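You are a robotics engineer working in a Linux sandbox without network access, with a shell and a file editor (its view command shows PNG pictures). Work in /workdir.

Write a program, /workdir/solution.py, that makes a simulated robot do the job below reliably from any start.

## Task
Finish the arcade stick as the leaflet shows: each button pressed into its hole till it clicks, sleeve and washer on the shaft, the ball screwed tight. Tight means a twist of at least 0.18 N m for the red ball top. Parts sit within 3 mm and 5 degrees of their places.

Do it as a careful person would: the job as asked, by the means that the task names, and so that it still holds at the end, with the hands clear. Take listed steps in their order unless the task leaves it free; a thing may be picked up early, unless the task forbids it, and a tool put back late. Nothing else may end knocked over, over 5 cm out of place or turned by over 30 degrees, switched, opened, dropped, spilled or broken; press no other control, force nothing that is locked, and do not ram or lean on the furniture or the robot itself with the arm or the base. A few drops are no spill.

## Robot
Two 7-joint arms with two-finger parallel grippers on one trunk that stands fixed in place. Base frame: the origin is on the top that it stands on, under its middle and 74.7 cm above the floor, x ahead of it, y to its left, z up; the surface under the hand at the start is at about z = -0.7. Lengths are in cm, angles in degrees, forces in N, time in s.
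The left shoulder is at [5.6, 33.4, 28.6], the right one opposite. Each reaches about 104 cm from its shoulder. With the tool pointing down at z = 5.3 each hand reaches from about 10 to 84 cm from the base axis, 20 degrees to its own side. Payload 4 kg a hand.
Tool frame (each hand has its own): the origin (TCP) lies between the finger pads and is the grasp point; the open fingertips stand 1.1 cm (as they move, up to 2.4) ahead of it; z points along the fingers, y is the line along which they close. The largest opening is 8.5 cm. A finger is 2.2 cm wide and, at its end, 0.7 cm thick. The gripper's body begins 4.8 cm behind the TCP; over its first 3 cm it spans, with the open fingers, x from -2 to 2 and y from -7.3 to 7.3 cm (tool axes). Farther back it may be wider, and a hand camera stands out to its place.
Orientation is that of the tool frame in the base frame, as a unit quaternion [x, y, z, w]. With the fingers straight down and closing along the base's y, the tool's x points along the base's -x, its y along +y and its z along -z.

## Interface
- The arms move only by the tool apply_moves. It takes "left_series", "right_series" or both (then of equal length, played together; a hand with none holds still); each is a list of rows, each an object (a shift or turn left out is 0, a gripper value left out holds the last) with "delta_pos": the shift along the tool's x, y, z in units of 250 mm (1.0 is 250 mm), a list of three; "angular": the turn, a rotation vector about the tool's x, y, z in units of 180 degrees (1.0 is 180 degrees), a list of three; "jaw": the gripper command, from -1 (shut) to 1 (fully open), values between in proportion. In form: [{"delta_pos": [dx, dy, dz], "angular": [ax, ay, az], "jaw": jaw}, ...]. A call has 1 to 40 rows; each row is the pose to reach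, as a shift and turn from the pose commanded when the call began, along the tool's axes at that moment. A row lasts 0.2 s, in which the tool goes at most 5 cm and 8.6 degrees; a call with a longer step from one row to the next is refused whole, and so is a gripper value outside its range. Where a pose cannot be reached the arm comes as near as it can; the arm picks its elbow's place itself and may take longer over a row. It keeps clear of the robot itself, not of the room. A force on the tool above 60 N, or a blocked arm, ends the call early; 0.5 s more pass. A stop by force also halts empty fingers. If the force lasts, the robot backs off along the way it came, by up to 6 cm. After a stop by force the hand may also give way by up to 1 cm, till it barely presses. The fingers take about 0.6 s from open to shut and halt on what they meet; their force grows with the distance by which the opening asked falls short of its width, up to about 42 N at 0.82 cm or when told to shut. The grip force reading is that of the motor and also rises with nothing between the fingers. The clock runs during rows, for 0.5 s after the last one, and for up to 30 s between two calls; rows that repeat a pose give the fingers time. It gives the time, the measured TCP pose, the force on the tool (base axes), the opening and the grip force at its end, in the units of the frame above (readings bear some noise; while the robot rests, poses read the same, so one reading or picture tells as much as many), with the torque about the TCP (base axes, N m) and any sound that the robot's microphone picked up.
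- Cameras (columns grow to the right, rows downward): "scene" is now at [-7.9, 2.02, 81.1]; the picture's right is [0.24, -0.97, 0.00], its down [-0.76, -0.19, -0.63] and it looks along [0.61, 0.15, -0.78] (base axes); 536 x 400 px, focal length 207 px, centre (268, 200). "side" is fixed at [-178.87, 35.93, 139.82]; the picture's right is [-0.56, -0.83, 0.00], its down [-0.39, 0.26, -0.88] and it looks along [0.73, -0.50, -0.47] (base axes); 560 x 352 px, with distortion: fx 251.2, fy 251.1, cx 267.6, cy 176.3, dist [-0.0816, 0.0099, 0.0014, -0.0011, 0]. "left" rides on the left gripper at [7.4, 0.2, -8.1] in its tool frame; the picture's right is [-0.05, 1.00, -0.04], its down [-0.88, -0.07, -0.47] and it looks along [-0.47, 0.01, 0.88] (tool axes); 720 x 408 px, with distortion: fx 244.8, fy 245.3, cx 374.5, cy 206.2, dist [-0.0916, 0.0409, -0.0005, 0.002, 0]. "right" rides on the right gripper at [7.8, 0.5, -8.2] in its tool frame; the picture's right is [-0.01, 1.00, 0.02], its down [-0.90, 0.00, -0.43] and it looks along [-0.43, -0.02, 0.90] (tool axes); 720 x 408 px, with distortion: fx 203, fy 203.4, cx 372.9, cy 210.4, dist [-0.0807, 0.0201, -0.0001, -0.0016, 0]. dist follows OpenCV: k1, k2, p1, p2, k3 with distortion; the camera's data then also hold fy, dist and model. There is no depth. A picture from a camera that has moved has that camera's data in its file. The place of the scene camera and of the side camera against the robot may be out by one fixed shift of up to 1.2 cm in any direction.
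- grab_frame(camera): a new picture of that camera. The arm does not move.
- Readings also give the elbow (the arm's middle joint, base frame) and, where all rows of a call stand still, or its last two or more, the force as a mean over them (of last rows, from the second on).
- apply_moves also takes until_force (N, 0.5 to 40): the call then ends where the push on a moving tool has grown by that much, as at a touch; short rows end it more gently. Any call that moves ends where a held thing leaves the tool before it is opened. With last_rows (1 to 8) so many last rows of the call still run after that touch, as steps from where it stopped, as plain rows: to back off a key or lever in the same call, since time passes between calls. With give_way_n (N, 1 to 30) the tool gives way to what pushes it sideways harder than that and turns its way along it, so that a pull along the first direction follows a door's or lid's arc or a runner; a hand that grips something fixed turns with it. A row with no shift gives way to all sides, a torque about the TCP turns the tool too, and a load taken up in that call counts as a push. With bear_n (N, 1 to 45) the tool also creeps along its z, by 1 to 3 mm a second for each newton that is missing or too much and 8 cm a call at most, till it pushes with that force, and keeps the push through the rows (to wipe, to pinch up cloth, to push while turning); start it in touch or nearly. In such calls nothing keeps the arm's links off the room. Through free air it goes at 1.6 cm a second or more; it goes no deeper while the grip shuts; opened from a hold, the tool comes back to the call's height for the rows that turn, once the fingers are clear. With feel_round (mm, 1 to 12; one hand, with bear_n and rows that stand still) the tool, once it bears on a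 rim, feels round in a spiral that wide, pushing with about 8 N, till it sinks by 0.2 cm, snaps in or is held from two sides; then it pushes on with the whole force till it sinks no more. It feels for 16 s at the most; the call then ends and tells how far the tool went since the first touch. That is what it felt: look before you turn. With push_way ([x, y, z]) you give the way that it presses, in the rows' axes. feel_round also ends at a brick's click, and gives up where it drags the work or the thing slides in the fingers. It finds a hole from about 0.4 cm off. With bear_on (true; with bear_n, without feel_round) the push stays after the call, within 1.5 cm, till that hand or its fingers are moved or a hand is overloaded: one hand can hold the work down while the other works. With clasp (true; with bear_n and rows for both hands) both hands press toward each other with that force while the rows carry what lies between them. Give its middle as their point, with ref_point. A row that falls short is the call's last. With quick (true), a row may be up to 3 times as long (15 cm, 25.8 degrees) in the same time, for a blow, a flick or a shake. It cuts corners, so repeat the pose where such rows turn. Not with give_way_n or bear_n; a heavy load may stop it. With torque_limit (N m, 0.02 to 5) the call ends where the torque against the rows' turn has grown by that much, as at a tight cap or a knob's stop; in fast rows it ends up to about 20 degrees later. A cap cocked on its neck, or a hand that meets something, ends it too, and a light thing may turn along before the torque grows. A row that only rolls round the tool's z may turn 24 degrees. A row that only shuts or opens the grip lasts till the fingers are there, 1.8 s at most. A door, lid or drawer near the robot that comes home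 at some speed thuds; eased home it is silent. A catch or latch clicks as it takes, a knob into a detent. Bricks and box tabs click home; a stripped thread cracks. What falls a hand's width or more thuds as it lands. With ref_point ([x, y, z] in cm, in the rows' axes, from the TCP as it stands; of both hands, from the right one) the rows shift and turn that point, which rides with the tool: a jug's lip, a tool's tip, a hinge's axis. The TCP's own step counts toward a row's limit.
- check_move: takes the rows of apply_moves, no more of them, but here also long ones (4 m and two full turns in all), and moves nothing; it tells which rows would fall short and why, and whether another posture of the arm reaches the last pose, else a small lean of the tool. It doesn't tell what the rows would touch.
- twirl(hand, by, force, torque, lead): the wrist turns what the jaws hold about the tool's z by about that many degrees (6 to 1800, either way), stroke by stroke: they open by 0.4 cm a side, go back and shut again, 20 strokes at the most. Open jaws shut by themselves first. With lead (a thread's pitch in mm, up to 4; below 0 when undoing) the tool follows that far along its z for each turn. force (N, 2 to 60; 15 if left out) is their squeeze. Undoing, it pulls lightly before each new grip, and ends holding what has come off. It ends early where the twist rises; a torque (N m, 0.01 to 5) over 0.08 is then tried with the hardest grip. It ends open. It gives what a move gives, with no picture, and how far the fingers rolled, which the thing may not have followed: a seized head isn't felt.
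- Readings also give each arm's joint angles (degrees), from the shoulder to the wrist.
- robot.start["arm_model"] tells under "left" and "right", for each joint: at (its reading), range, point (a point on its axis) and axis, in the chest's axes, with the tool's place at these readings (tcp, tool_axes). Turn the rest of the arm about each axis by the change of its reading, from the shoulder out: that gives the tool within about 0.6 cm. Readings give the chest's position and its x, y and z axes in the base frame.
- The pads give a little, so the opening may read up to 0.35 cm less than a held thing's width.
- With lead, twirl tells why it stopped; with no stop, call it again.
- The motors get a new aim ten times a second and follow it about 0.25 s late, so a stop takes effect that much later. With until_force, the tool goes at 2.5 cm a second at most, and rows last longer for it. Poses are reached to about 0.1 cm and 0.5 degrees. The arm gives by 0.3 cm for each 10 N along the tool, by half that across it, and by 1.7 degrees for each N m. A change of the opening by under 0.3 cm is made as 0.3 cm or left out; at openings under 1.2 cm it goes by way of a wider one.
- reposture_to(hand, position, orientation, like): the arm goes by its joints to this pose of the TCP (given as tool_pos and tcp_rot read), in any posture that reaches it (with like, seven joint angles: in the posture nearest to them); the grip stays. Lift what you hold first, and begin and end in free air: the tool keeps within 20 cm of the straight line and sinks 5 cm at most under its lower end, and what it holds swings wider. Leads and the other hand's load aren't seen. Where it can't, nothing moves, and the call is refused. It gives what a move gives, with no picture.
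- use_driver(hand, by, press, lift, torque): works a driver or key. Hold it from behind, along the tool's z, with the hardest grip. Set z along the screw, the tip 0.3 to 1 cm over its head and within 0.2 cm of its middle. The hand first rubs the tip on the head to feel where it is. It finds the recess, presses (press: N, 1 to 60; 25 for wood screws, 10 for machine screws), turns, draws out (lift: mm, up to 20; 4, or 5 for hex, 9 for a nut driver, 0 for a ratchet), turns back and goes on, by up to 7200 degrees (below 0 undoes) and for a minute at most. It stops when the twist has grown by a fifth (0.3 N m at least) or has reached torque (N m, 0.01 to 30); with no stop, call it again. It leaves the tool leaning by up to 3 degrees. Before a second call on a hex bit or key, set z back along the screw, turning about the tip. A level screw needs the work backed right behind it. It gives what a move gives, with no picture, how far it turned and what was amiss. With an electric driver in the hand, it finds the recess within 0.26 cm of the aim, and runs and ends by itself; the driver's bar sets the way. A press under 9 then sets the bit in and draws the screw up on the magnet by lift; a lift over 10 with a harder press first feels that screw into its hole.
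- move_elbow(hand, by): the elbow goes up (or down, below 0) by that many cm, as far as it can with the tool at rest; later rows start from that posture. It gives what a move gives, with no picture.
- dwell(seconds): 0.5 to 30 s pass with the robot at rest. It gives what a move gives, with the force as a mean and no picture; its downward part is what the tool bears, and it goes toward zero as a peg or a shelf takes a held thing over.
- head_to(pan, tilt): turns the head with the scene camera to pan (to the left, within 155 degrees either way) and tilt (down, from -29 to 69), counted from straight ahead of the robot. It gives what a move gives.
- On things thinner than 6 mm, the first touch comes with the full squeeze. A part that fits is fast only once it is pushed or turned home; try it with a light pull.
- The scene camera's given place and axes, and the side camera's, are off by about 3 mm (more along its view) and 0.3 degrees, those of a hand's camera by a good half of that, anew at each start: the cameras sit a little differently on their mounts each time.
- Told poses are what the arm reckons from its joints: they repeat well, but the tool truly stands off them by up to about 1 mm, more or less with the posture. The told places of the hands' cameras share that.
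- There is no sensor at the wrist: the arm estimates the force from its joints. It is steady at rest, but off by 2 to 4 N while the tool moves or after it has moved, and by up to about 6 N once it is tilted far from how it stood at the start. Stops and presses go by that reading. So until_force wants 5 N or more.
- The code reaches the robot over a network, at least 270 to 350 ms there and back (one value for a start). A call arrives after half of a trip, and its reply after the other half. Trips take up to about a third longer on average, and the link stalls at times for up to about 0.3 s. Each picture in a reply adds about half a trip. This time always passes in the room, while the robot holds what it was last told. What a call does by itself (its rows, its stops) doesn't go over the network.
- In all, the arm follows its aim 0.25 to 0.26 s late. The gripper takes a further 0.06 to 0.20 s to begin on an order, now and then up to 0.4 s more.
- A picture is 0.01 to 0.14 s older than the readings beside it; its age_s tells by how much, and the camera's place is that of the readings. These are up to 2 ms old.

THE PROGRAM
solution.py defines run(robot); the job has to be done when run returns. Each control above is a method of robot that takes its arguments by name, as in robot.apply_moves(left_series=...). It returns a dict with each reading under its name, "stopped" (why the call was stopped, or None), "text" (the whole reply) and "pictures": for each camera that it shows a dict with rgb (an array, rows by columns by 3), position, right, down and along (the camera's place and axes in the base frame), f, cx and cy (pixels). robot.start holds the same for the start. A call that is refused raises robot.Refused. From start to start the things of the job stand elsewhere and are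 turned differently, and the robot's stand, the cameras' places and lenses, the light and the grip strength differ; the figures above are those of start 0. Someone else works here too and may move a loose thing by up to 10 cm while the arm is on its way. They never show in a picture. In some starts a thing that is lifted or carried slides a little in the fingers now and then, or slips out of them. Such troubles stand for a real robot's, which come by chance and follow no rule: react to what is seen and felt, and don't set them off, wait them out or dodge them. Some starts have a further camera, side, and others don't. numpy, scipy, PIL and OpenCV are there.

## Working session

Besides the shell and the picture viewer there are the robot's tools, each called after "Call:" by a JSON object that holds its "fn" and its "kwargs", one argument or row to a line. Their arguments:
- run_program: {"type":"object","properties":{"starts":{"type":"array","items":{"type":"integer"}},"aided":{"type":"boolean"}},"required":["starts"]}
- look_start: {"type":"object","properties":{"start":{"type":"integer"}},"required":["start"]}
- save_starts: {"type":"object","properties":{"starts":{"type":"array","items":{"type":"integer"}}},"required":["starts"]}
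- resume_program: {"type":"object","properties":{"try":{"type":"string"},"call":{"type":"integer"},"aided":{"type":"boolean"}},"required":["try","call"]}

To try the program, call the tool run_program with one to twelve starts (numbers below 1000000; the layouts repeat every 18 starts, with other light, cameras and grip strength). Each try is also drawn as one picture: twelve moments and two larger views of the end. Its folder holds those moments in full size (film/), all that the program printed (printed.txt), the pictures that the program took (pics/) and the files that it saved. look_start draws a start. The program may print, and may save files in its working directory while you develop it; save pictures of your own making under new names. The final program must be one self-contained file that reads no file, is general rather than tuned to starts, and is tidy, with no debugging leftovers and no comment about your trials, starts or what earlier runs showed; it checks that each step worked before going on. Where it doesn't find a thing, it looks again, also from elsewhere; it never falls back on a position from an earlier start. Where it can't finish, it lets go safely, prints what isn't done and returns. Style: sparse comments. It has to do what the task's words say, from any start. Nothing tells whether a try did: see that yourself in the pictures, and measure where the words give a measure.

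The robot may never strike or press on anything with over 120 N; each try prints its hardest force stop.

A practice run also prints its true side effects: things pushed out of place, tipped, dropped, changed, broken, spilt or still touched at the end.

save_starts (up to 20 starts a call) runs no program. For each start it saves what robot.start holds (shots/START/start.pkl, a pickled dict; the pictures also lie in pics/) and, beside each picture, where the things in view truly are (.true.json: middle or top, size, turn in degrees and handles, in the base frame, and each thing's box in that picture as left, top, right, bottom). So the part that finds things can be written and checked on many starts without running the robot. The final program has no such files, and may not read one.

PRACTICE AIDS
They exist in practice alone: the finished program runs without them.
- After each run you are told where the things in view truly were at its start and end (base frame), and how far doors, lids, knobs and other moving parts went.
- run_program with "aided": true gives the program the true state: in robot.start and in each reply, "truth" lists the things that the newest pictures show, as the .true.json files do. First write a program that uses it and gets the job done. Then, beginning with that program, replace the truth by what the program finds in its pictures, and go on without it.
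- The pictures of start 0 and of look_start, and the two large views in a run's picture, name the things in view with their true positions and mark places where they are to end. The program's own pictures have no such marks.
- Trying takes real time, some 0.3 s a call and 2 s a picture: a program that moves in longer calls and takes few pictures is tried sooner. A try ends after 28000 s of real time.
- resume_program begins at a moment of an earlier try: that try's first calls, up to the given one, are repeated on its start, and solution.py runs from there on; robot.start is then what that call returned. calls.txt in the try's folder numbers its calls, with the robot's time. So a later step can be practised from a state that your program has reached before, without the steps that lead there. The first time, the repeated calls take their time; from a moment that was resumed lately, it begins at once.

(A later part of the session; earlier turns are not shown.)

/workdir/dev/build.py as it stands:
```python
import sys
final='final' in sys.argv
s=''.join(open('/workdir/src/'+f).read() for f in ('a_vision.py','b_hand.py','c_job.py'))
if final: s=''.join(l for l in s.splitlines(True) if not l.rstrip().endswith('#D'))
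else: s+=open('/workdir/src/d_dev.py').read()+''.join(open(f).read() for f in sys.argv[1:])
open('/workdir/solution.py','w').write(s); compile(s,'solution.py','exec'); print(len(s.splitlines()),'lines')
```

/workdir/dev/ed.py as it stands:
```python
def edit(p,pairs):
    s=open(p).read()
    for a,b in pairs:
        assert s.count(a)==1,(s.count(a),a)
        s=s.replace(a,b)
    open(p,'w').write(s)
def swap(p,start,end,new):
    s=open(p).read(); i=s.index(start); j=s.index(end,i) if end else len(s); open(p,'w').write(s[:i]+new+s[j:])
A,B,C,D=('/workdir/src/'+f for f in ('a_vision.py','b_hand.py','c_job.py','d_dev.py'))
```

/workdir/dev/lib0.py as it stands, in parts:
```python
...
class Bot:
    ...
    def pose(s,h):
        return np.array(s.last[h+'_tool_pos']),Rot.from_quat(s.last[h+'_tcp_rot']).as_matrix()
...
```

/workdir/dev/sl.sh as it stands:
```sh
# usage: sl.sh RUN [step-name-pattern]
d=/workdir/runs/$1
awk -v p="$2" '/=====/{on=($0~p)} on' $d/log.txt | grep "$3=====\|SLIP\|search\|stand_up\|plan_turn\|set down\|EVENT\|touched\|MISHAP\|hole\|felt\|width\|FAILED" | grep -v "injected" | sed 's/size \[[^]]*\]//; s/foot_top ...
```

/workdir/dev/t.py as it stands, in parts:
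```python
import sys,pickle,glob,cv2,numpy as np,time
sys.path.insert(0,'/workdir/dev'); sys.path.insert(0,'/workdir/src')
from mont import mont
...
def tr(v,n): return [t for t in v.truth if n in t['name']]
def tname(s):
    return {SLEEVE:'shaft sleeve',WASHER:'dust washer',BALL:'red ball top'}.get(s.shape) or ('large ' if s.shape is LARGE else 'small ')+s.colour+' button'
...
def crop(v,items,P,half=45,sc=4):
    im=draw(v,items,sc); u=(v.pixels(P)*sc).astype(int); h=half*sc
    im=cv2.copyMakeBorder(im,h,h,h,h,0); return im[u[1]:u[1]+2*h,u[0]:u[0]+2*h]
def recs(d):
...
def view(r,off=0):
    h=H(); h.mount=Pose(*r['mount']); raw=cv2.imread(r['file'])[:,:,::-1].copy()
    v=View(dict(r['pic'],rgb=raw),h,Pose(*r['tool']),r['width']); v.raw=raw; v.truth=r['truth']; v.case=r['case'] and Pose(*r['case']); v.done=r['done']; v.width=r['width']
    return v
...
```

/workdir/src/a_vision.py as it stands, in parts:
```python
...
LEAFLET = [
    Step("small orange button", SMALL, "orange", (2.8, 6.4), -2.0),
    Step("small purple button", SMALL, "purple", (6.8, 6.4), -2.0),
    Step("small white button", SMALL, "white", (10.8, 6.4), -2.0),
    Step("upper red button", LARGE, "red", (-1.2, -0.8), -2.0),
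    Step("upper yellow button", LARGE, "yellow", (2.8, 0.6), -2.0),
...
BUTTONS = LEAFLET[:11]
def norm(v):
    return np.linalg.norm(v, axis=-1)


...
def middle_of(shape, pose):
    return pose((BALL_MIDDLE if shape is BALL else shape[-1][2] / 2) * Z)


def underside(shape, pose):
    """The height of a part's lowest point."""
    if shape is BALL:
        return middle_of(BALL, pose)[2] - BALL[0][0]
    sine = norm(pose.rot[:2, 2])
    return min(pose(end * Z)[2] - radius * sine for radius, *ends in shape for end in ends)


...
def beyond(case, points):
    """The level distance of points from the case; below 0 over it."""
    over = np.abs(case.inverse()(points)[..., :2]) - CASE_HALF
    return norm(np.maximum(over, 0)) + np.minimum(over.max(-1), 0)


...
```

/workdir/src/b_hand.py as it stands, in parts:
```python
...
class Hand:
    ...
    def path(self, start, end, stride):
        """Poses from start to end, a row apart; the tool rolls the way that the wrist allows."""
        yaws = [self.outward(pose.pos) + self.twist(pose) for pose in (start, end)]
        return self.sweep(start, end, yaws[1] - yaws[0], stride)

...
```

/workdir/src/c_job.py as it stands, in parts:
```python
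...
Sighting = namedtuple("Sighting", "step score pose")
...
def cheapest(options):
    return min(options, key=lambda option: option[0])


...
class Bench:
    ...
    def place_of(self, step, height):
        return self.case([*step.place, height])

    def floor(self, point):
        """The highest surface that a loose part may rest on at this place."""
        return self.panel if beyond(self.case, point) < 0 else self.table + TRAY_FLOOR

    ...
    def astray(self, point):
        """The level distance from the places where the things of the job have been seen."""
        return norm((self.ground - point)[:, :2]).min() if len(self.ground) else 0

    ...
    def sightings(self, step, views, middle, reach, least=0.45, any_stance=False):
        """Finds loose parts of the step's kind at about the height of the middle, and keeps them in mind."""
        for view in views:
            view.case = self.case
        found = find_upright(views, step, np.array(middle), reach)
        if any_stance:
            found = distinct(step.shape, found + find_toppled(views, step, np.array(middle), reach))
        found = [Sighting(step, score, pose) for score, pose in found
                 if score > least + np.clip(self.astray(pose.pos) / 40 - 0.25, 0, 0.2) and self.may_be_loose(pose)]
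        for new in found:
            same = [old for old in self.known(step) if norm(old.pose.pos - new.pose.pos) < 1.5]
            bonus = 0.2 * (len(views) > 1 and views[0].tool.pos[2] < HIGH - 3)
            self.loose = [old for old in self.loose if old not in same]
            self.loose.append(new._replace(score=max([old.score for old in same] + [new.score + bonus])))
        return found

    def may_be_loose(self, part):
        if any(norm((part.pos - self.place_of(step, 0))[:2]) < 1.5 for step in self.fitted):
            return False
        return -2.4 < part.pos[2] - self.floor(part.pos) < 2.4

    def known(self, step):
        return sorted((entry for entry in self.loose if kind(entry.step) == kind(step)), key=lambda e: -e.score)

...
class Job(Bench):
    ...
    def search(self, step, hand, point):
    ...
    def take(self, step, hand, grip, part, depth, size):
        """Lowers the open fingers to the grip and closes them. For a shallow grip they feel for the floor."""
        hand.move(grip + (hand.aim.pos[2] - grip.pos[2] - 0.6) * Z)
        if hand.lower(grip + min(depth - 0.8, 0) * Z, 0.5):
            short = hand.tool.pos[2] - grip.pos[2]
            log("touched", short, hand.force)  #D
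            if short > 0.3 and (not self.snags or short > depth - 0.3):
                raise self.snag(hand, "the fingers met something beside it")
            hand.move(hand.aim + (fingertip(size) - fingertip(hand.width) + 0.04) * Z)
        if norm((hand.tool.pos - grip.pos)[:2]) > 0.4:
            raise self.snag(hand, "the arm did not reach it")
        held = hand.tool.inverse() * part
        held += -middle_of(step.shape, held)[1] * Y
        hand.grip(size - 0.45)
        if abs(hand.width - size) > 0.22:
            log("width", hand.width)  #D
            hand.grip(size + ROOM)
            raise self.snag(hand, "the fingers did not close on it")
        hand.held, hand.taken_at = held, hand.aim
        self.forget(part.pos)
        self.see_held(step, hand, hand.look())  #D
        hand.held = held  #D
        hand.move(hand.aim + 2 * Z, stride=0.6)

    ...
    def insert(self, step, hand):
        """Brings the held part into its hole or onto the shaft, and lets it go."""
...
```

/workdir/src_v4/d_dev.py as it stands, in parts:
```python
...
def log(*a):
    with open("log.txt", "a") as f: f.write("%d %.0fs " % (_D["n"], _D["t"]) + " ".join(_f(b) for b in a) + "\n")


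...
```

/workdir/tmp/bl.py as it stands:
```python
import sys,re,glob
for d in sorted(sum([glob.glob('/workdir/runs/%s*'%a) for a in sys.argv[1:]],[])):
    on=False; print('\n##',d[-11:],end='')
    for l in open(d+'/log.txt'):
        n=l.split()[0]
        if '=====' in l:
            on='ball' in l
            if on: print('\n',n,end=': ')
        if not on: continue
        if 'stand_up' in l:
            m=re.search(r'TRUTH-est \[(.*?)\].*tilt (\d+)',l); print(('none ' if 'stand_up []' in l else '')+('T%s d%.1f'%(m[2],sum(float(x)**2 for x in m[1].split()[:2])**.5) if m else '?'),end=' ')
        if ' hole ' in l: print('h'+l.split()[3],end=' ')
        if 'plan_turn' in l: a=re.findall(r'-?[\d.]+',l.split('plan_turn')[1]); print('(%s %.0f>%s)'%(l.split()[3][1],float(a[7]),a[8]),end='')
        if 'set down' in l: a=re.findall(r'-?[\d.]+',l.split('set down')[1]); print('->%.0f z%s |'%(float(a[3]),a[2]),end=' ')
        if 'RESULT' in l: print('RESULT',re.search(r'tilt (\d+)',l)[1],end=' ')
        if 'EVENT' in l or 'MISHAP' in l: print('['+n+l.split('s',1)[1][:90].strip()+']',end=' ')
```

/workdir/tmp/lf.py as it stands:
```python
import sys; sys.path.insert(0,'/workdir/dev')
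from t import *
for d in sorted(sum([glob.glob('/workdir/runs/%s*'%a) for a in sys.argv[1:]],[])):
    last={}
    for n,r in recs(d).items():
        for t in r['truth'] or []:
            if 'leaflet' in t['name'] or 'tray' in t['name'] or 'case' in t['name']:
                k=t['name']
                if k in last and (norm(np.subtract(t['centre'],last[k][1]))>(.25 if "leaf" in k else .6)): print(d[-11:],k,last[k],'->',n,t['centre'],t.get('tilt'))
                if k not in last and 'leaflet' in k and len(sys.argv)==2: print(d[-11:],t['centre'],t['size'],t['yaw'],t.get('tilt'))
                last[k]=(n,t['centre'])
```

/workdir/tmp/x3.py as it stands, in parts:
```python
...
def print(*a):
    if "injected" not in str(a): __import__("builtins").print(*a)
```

```bash
cd /workdir && python3 tmp/bl.py 028 | cut -c1-520; echo; python3 tmp/lf.py 028 028 | sort -u; bash dev/sl.sh 028_start2 'scatter b\|= ball' | head -20;  bash dev/sl.sh 028_start11 'green' | head -40; bash dev/sl.sh 028_start11 '= sleeve' | head -24
```

```text
## /028_start1
 422: none T143 d9.8 T143 d0.1 h0.29 (r 40>-40)->65 z-0.01 | T159 d2.9 h0.69 (l 40>35)->94 z0.01 | T96 d0.2 h0.33 (r 25>20)->58 z-0.18 | T52 d0.2 h0.02 (l 35>25)->1 z0.16 | T0 d0.1 h0.05 h0.01 
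## 028_start11
 521: none T144 d8.0 T144 d0.2 h0.67 (r 35>-40)->72 z-0.27 | T144 d2.4 h0.64 (l 25>-35)->82 z-0.02 | T81 d0.6 h0.11 (r 5>-30)->60 z-0.04 | T96 d1.3 h0.28 (r 40>15)->54 z0.05 | T52 d0.7 h0.02 (l 5>0)->51 z0.00 | T52 d0.2 h0.00 (l 10>-30)->20 z0.03 | T0 d0.7 h0.01 h0.00 
## 028_start13
 434: none T128 d8.9 T128 d0.0 h0.84 (r 30>-35)->83 z0.02 | T80 d0.8 h0.04 (l 35>-40)->7 z-0.03 | T0 d0.1 h0.01 h0.00 
## 028_start16
 424: none T159 d7.7 T159 d0.0 h0.79 (r 40>-40)->116 z-0.02 | T112 d0.3 h0.52 (r 35>20)->62 z-0.02 | T136 d4.5 h0.71 (l 25>-40)->71 z0.01 | T66 d0.3 h0.02 (l 40>25)->2 z-0.06 | T0 d0.0 h0.02 h0.00 
## /028_start2
 349: none T33 d52.2 none T33 d76.1 none T33 d80.3 none T33 d76.1 none T33 d80.0 [464MISHAP it is nowhere to be seen] none T33 d76.2 none T33 d80.1 [532MISHAP it is nowhere to be seen] none T33 d76.1 none T33 d80.0 [600MISHAP it is nowhere to be seen] [640MISHAP it is nowhere to be seen] none T33 d76.1 none T33 d80.0 [709MISHAP it is nowhere to be seen] 
## /028_start4
 396: none T127 d10.3 T127 d0.2 h0.82 (r 40>-35)->51 z0.06 | T52 d0.2 h0.02 (r 35>15)->2 z-0.17 | T0 d0.1 h0.03 h0.01 
## /028_start7
 371: T128 d7.8 h0.64 (r 35>-40)->54 z0.02 | T52 d0.2 h0.05 (l 20>-35)->1 z-0.04 | T0 d0.2 h0.01 h0.01 
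## /028_start9
 446: none T159 d8.8 T159 d0.1 h0.78 (r 35>-40)->108 z-0.06 | T112 d0.2 h0.63 (l 25>25)->67 z0.14 | T66 d1.1 h0.02 (r 40>30)->1 z-0.07 | T0 d0.2 h0.01 h0.03 

/028_start9 stick parts tray (277, [65.6, -15.0, 0.1]) -> 290 [65.0, -15.2, 0.1] 0
306 ===== scatter b top
310 hole 0.00 [0.20 -0.94 0.26]
348 EVENT None thud, thud [] [80.10 -24.73 11.47]
349 ===== ball top
359 stand_up [] T [34.61 39.03 -74.43]  tilt 33 
364 search []
375 stand_up [] T [76.09 0.56 -74.54]  tilt 33 
380 search []
392 stand_up [] T [80.12 -5.87 -74.34]  tilt 33 
397 search []
401 search []
405 search []
410 search [[0.02 [35.58 4.99 -0.03] 0.00]]
423 stand_up [] T [76.12 0.41 -74.32]  tilt 33 
428 search []
432 search []
437 search [[0.24 [31.87 10.97 0.02] 0.00]]
448 stand_up [] T [79.83 -5.57 -74.37]  tilt 33 
453 search []
459 search []
142 ===== scatter upper green button
161 ===== upper green button
168 search [[0.64 [13.99 3.76 1.32] 82.72] [0.47 [23.86 22.84 0.24] 0.00]]
180 stand_up [[0.69 [13.97 3.77 1.29] 84.04]] T [-0.15 -0.02 -0.03]  tilt 82 
180 plan_turn [left 2.53 3.40 30.59 60.54 [1.28 0.40 0.76 40.00 40 4.04]]
195 set down [-0.07 0.00 0.07] 4.32 [-1.60 1.00 1.20]
211 stand_up [[0.69 [56.54 -3.94 4.23] 0.00]] T [-0.03 -0.09 -0.07]  tilt 0 
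294 ===== sleeve
301 search []
306 search [[0.37 [41.29 -9.25 4.30] 91.87] [0.31 [43.88 -11.87 4.29] 92.34]]
319 stand_up [[0.50 [43.84 -12.02 4.28] 93.70]] 
319 plan_turn [right 41.03 3.35 12.60 -44.73 [34.79 6.23 0.00 10.00 10 93.70]]
325 touched 0.34 [-1.00 -1.70 0.70]
325 MISHAP the fingers met something beside it
339 stand_up [[0.44 [43.86 -12.04 4.25] 92.91] [0.42 [42.64 -10.79 4.15] 93.97]] 
339 plan_turn [right 40.53 3.35 12.25 -44.73 [34.56 5.97 0.00 10.00 10 92.91]]
345 touched 0.33 [-0.90 -0.80 0.60]
345 MISHAP the fingers met something beside it
359 stand_up [[0.45 [42.63 -10.80 4.16] 94.17]] 
359 plan_turn [left 41.43 3.35 -85.15 -119.98 [34.73 6.39 0.17 20.00 -20 94.17]]
366 touched 0.48 [-0.10 0.90 1.40]
366 MISHAP the fingers met something beside it
379 stand_up [] 
384 search []
389 search [[0.37 [43.60 -11.72 4.26] 91.35] [0.30 [43.86 -11.89 4.29] 92.34]]
401 stand_up [[0.44 [42.65 -10.81 4.13] 93.44]] 
401 plan_turn [left 41.45 3.35 -85.26 -119.98 [35.00 6.15 0.17 20.00 -20 93.44]]
408 touched 0.48 [-0.60 1.00 1.00]
408 MISHAP the fingers met something beside it
421 stand_up [[0.47 [43.81 -12.07 4.23] 91.64]] 
421 plan_turn [right 38.78 3.35 11.17 -44.73 [33.23 5.55 0.00 10.00 10 91.64]]awk: warning: escape sequence `\|' treated as plain `|'
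```

```bash
cd /workdir && cat > tmp/mv.py <<'E'
import sys; sys.path.insert(0,'/workdir/dev')
from t import *
for d in sorted(sum([glob.glob('/workdir/runs/%s*'%a) for a in sys.argv[1:]],[])):
    seen={}; heads=[(int(l.split()[0]),l.split('=====')[1].strip()) for l in open(d+'/log.txt') if '=====' in l]
    for n,r in recs(d).items():
        cur=([h for k,h in heads if k<n] or ['prep'])[-1]
        for t in r['truth'] or []:
            k=t['name']
            if not any(w in k for w in ('button','sleeve','washer','ball')) or 'tray' in k: continue
            if all(norm(np.subtract(t['centre'],p))>.35 for p in seen.setdefault(k,[])):
                mine=all(w in cur for w in k.split()[1:]) or ('ball' in k and ' top' in cur)
                if len(seen[k])>=(2 if k.split()[1] in ('red','yellow','green') and 'large' in k else 1) and not mine: print(d[-11:],n,'during',cur,':',k,t['centre'],t.get('tilt'))
                seen[k].append(t['centre'])
E
python3 tmp/mv.py 028
cat > tmp/s.py <<'E'
import sys; sys.path.insert(0,'/workdir/dev')
from t import *
ims=[]
for d,n,si,k in (('028_start11',301,11,2),):
    R=recs('/workdir/runs/'+d); ks=[k for k in R if k<=n][-k:]; V=[view(R[k]) for k in ks]; step=LEAFLET[si]
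    T=tr(V[0],tname(step))[0]; c=np.array(T['centre']); print(ks,T)
    ims.append(np.hstack([crop(v,[],c,60,4) for v in V]))
cv2.imwrite('/workdir/tmp/a.png',np.vstack(ims)[:,:,::-1])
E
python3 tmp/s.py
```

```text
028_start11 72 during small purple button : small white button [59.6, -15.4, 2.0] 0
028_start11 188 during upper green button : large red button [15.8, 9.3, 2.0] 0
028_start11 188 during upper green button : large yellow button [27.6, 19.6, 2.0] 0
028_start11 188 during upper green button : large white button [18.1, 18.0, 2.0] 0
028_start11 188 during upper green button : large red button [25.4, 11.4, 2.0] 0
028_start11 202 during upper green button : large red button [-2.9, -18.6, 1.5] 82
028_start11 202 during upper green button : large yellow button [12.0, 13.2, 1.9] 82
028_start11 202 during upper green button : large white button [17.5, 18.4, 2.0] 0
028_start11 202 during upper green button : large red button [22.1, 12.1, 2.0] 82
028_start11 436 during scatter b top : small orange button [70.5, -7.2, 2.0] 0
028_start11 438 during scatter b top : dust washer [68.0, -19.0, 1.3] 0
028_start11 449 during scatter b top : shaft sleeve [70.7, -20.7, 1.3] 102
028_start11 556 during ball top : shaft sleeve [71.0, -20.9, 1.3] 102
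028_start11 556 during ball top : dust washer [68.3, -19.2, 1.3] 0
028_start13 363 during scatter b top : shaft sleeve [38.8, -3.5, 5.8] 180
028_start16 89 during small purple button : small white button [63.0, -18.4, 1.9] 0
/028_start9 290 during sleeve : dust washer [66.8, -18.3, 0.6] 0
/028_start9 290 during sleeve : small orange button [54.5, -16.8, 1.3] 0
/028_start9 290 during sleeve : small white button [61.8, -14.4, 1.3] 0
/028_start9 290 during sleeve : red ball top [73.3, -15.9, 1.3] 0
[299, 301] {'name': 'shaft sleeve', 'centre': [71.1, -21.9, 1.5], 'size': [1.3, 1.3, 3.4], 'yaw': 23.0, 'tilt': 109, 'foot_top_z': [0.1, 2.8]}
```

View /workdir/tmp/a.png

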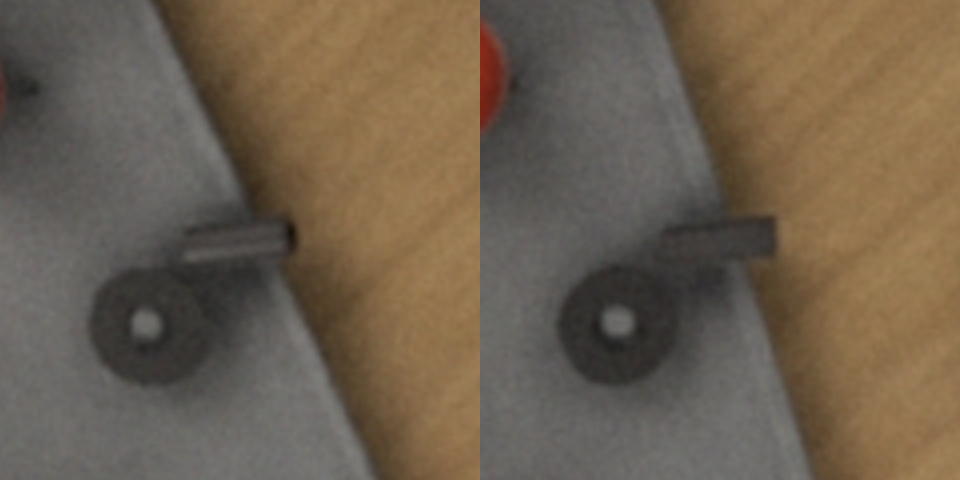

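```bash
cd /workdir && awk '$1>=178 && $1<=203' runs/028_start11/moves.txt | cut -c1-150;  bash dev/sl.sh 028_start16 '= small purple' | head -24; awk '$1>=72 && $1<=90' runs/028_start16/moves.txt | cut -c1-150
```

```text
178 396.90 l apply 13 [16.99 6.33 7.16] yaw 68 F [-0.30 2.20 1.50] w 8.51 [112 35 63 135 -52 40 -77]    
179 399.20 l move_ 0 [16.99 6.28 7.20] yaw 68 F [-0.30 1.90 0.30] w 8.51 [89 25 28 134 -26 26 -106] {'by': 4.611625360181314}   
181 402.10 l apply 4 [17.03 6.31 13.26] yaw 68 F [-1.10 -0.20 0.10] w 8.51 [97 15 36 130 -15 38 -117]    
182 406.20 l apply 16 [16.14 1.91 13.13] yaw -41 F [-0.30 1.90 1.00] w 8.51 [77 18 7 123 -3 38 -27]    
183 408.20 l apply 6 [16.19 1.89 13.15] yaw -41 F [0.10 1.90 1.70] w 4.60 [62 43 4 92 -14 83 -10]    
184 410.10 l apply 5 [16.08 1.99 6.37] yaw -41 F [0.30 1.30 1.60] w 4.60 [62 49 3 94 -14 75 -9]    
185 411.10 l apply 1 [15.99 1.84 5.83] yaw -41 F [1.10 2.50 1.70] w 4.60 [63 50 4 94 -15 74 -8]    
186 413.20 l apply 6 [16.18 1.93 3.20] yaw -41 F [0.90 1.00 1.20] w 4.60 [62 53 4 94 -15 71 -7] {'until_force': 7}   
187 419.30 l apply 2 [16.26 2.02 3.27] yaw -41 F [2.40 2.20 3.90] w 3.61 [62 53 4 93 -15 72 -7]    
189 421.50 l apply 4 [16.19 2.02 5.17] yaw -41 F [-1.10 2.70 -1.40] w 3.61 [62 51 4 94 -15 74 -8]    
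190 424.30 l apply 10 [16.13 1.97 13.10] yaw -41 F [-1.10 0.70 -0.30] w 3.38 [78 17 7 123 -3 38 -27]    
191 429.50 l apply 22 [55.19 -4.62 13.28] yaw 23 F [0.60 1.90 0.00] w 3.38 [48 51 25 61 -21 71 -47]    
192 431.60 l apply 5 [55.15 -4.48 13.10] yaw 23 F [-1.20 0.10 -0.10] w 3.38 [81 55 49 84 -1 40 -74]    
193 434.00 l move_ 0 [55.15 -4.51 13.15] yaw 23 F [-2.20 1.00 0.40] w 3.38 [69 48 24 84 30 44 -97] {'by': 4.788104982425168}   
194 435.40 l apply 3 [55.12 -4.46 9.60] yaw 23 F [-0.50 0.80 1.10] w 3.38 [69 51 25 85 30 40 -100]    
195 441.20 l apply 26 [55.09 -4.49 7.67] yaw 23 F [-1.60 1.00 1.20] w 3.38 [70 54 25 85 30 38 -102] {'until_force': 7} stopped in row 25 (left hand): 
196 442.70 l apply 2 [55.09 -4.49 7.66] yaw 23 F [-1.40 0.90 0.30] w 3.95 [70 54 25 85 30 38 -102]    
197 444.70 l apply 6 [55.14 -4.49 14.70] yaw 23 F [-1.20 0.90 -0.40] w 3.95 [69 47 25 83 29 46 -96]    
198 446.80 l apply 6 [55.14 -4.53 14.68] yaw 23 F [-1.00 0.50 0.40] w 3.95 [37 49 0 59 0 71 -60]    
199 452.80 l apply 22 [42.59 59.10 34.12] yaw 35 F [0.60 1.90 1.00] w 3.95 [-23 19 18 77 -5 84 6]    
200 459.80 r apply 22 [55.55 -7.81 11.50] yaw 253 F [-0.90 -0.90 0.70] w 8.51 [55 53 58 80 -46 71 -101]    
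201 462.20 r move_ 0 [55.60 -7.88 11.58] yaw 253 F [-2.20 -0.50 1.40] w 8.51 [37 43 18 79 -15 59 -122] {'by': 6.3093898702965845}   
203 463.90 r apply 1 [55.49 -7.81 12.73] yaw 253 F [-1.90 -0.30 0.30] w 8.51 [37 43 19 78 -14 60 -123]    
70 ===== small purple button
77 search [[0.56 [60.86 -24.11 1.48] 83.92]]
89 stand_up [[0.68 [60.93 -24.10 1.40] 83.02]] T [0.10 -0.01 -0.05]  tilt 82 
89 plan_turn [left 0.57 2.80 -35.36 -119.39 [0.20 0.30 0.06 40.00 -40 3.02]]
104 set down [0.04 -0.07 0.11] 3.01 [1.80 -2.70 3.70]
118 stand_up [[0.72 [45.85 -9.55 4.24] 0.00]] T [-0.01 0.09 -0.05]  tilt 0 
73 178.40 r apply 1 [49.66 -20.26 14.66] yaw 11 F [-0.10 0.20 -0.70] w 4.00 [12 30 -4 98 2 51 -7]    
74 180.60 r apply 7 [51.14 -29.66 19.75] yaw 11 F [-0.40 -0.80 0.60] w 8.53 [1 25 -3 94 1 59 5]    
76 183.20 r apply 7 [49.14 -19.95 19.71] yaw 11 F [-0.20 -1.00 -0.90] w 8.53 [13 25 -5 95 2 59 -7]    
78 192.50 r apply 24 [58.44 -25.98 7.19] yaw 233 F [-0.70 -0.30 1.50] w 8.53 [22 45 25 88 -23 51 -115]    
80 194.00 r apply 1 [58.40 -26.02 8.68] yaw 233 F [-0.20 -0.10 -0.80] w 8.53 [23 44 26 87 -22 53 -116]    
81 197.40 r apply 13 [63.98 -24.88 7.17] yaw -36 F [-0.50 -0.40 0.40] w 8.53 [9 50 2 73 -2 56 -42]    
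83 199.00 r apply 1 [63.98 -24.89 8.70] yaw -37 F [0.20 1.20 0.60] w 8.53 [9 49 2 72 -2 58 -42]    
84 202.60 r apply 13 [62.89 -19.31 7.10] yaw 59 F [-0.40 0.50 -0.10] w 8.53 [3 52 -20 72 18 58 33]    
86 204.10 r apply 1 [62.81 -19.34 8.63] yaw 59 F [0.20 -0.20 -0.40] w 8.53 [3 51 -20 72 18 59 33]    
87 207.60 r apply 13 [57.34 -20.45 7.08] yaw 149 F [1.30 -0.60 0.40] w 8.53 [-9 52 -42 86 39 56 105]    
88 209.60 r move_ 0 [57.33 -20.48 7.08] yaw 149 F [0.10 -0.50 0.00] w 8.53 [4 45 -14 87 13 49 125] {'by': 4.045753386720975}   
90 218.30 r apply 31 [42.88 -59.30 34.21] yaw -35 F [-0.70 -0.30 0.40] w 8.53 [-18 19 25 77 -8 84 8]    
```

```bash
cd /workdir && python3 - <<'E'
import glob,re,collections
W=collections.defaultdict(list)
for d in sorted(glob.glob('/workdir/runs/02[1-8]*')):
    try: L=open(d+'/log.txt').read().splitlines(); M=open(d+'/moves.txt').read().splitlines()
    except: continue
    heads=[(int(l.split()[0]),l.split('=====')[1].strip()) for l in L if '=====' in l]
    for a,b in zip(M,M[1:]):
        wa,wb=(float(re.search(r' w ([-\d.]+)',l)[1]) for l in (a,b))
        if ' apply 2 ' in b and .5<wa-wb<1.6 and wb>.5:
            n=int(b.split()[0]); cur=([h for k,h in heads if k<n] or ['prep'])[-1]
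            k='small' if 'small' in cur else 'large' if 'button' in cur else 'ball' if 'top' in cur or 'ball' in cur else cur.split()[-1]
            W[k].append(wb)
for k,v in W.items(): print(k,sorted(collections.Counter(v).items()))
E
grep -h "width" runs/02[1-8]*/log.txt; bash dev/sl.sh 028_start13 '= sleeve' | head -24; bash dev/sl.sh 028_start7 '= sleeve' | head -24;
```

```text
small [(2.31, 2), (2.32, 3), (2.33, 2), (2.35, 5), (2.71, 6), (2.72, 3), (2.73, 15), (2.74, 5), (2.75, 40), (2.76, 28), (2.77, 23), (2.79, 1), (2.8, 3), (2.81, 4), (2.83, 1), (3.44, 1), (3.45, 1)]
large [(2.91, 3), (2.92, 1), (2.93, 2), (2.96, 5), (2.97, 1), (3.31, 18), (3.32, 15), (3.33, 27), (3.34, 2), (3.35, 43), (3.36, 89), (3.37, 23), (3.39, 2), (3.4, 2), (3.41, 1), (3.44, 1), (3.45, 1), (3.61, 1)]
sleeve [(0.76, 2), (0.77, 1), (0.81, 2), (0.82, 1), (1.27, 21), (1.28, 35), (1.29, 17), (3.35, 3), (3.36, 2), (3.75, 1)]
washer [(3.31, 2), (3.36, 1), (3.39, 2), (3.4, 1), (3.71, 3), (3.72, 2), (3.73, 2), (3.74, 1), (3.75, 7), (3.76, 6), (3.77, 3), (3.78, 1), (3.79, 1), (3.8, 2), (3.81, 1)]
ball [(2.99, 2), (3.0, 1), (3.04, 1), (3.08, 3), (3.12, 1), (3.38, 8), (3.39, 12), (3.4, 18), (3.41, 8), (3.43, 56), (3.44, 35), (3.45, 17), (3.46, 22), (3.47, 20), (3.48, 59), (3.49, 7), (3.5, 2)]
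239 498s width 0.71
285 667s width 3.75
209 ===== sleeve
221 search [[0.69 [67.05 -40.26 0.42] 92.43]]
233 stand_up [[0.56 [66.01 -43.55 0.32] 91.52]] T [-0.05 -0.02 -0.05]  tilt 90 
233 plan_turn [right 10.24 1.24 79.49 106.39 [6.77 0.65 2.77 30.00 55 6.52]]
239 touched 0.96 [-2.70 -0.80 0.30]
239 MISHAP the fingers met something beside it
251 stand_up [[0.51 [67.00 -40.37 0.29] 89.57]] T [-0.02 0.03 0.03]  tilt 90 
251 plan_turn [right 10.22 3.35 -9.26 -90.67 [4.89 5.14 0.12 1.00 -1 89.57]]
257 touched 0.57 [-1.60 -2.20 0.90]
257 MISHAP the fingers met something beside it
269 stand_up [[0.56 [67.00 -40.33 0.30] 89.83]] T [-0.00 0.09 -0.00]  tilt 90 
269 plan_turn [right 13.16 1.24 81.71 -15.05 [8.09 5.06 0.00 15.00 -15 89.83]]
283 set down [-0.01 0.03 0.02] 90.09 [-1.60 -0.20 0.60]
296 stand_up [[0.76 [46.86 -1.80 4.77] 89.89]] T [-0.00 0.02 -0.06]  tilt 90 
296 plan_turn [left 2.19 1.24 -112.57 -75.96 [0.06 0.49 1.61 40.00 45 4.89]]
311 set down [0.03 -0.06 0.01] 5.10 [2.50 2.50 0.90]
325 stand_up [[0.71 [44.17 -3.70 4.10] 0.00]] T [0.09 0.01 -0.09]  tilt 180 
212 ===== sleeve
219 search [[0.73 [65.45 -27.39 0.25] 89.04] [0.30 [76.68 -18.34 0.37] 89.50]]
232 stand_up [[0.76 [65.43 -27.39 0.33] 89.78]] T [-0.02 -0.01 0.03]  tilt 90 
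232 plan_turn [right 6.36 1.24 -93.06 -14.86 [1.29 5.07 0.00 5.00 5 89.78]]
239 width 0.71
240 MISHAP the fingers did not close on it
254 stand_up [[0.83 [65.10 -28.92 0.37] 91.27]] T [-0.09 -4.91 -0.03]  tilt 90 
254 plan_turn [right 7.22 1.24 -86.65 91.49 [3.64 0.63 2.87 30.00 55 6.27]]
260 touched 0.11 [0.30 -1.90 0.60]
270 set down [0.00 -0.02 -0.01] 6.18 [2.20 -1.70 1.90]
284 stand_up [[0.74 [47.59 -10.21 3.63] 0.00]] T [0.05 -0.05 -0.12]  tilt 180 
```

```bash
cd /workdir && ls runs/024_start54 runs/024_start54/film | head -40; cat > tmp/e.py <<'E'
import sys; sys.path.insert(0,'/workdir/dev')
from ed import *
edit(C,[('if abs(hand.width - size) > 0.22:','if not -0.22 < hand.width - size < 0.14:'),
('''        found = [Sighting(step, score, pose) for score, pose in found
                 if score > least + np.clip(self.astray(pose.pos) / 40 - 0.25, 0, 0.2) and self.may_be_loose(pose)]''',
'''        found = [Sighting(step, score, pose) for score, pose in found if score > least + self.doubt(step, pose)]''')])
swap(C,'    def may_be_loose','    def known','''    def doubt(self, step, part):
        """From 0 for a likely pose of a loose part to 1 for one that cannot be."""
        middle = middle_of(step.shape, part)
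        reach, hole = cheapest((norm((middle - self.place_of(hole, 0))[:2]), hole) for hole in BUTTONS)
        dip = 0.4 if beyond(self.case, middle) < 0 and reach > 2.5 else 2.4
        if reach < 1.5 and hole in self.fitted or not -dip < underside(step.shape, part) - self.floor(middle) < 2.4:
            return 1
        return np.clip((self.astray(middle) - 10) / 40, 0, 0.2)

''')
E
python3 tmp/e.py; python3 dev/build.py
```

```text
runs/024_start54:
calls.txt
film
film.png
log.txt
moves.txt
pics
printed.txt
solution.py
states.txt
views.pkl

runs/024_start54/film:
00_0s.png
01_41s.png
02_68s.png
03_112s.png
04_146s.png
05_206s.png
06_257s.png
07_356s.png
08_440s.png
09_606s.png
10_757s.png
11_898s.png
1681 lines
```

```bash
cd /workdir && sed -i 's/dip = 0.4 if/dip = 0.5 if/' src/c_job.py && python3 dev/build.py
```

```text
1681 lines
```

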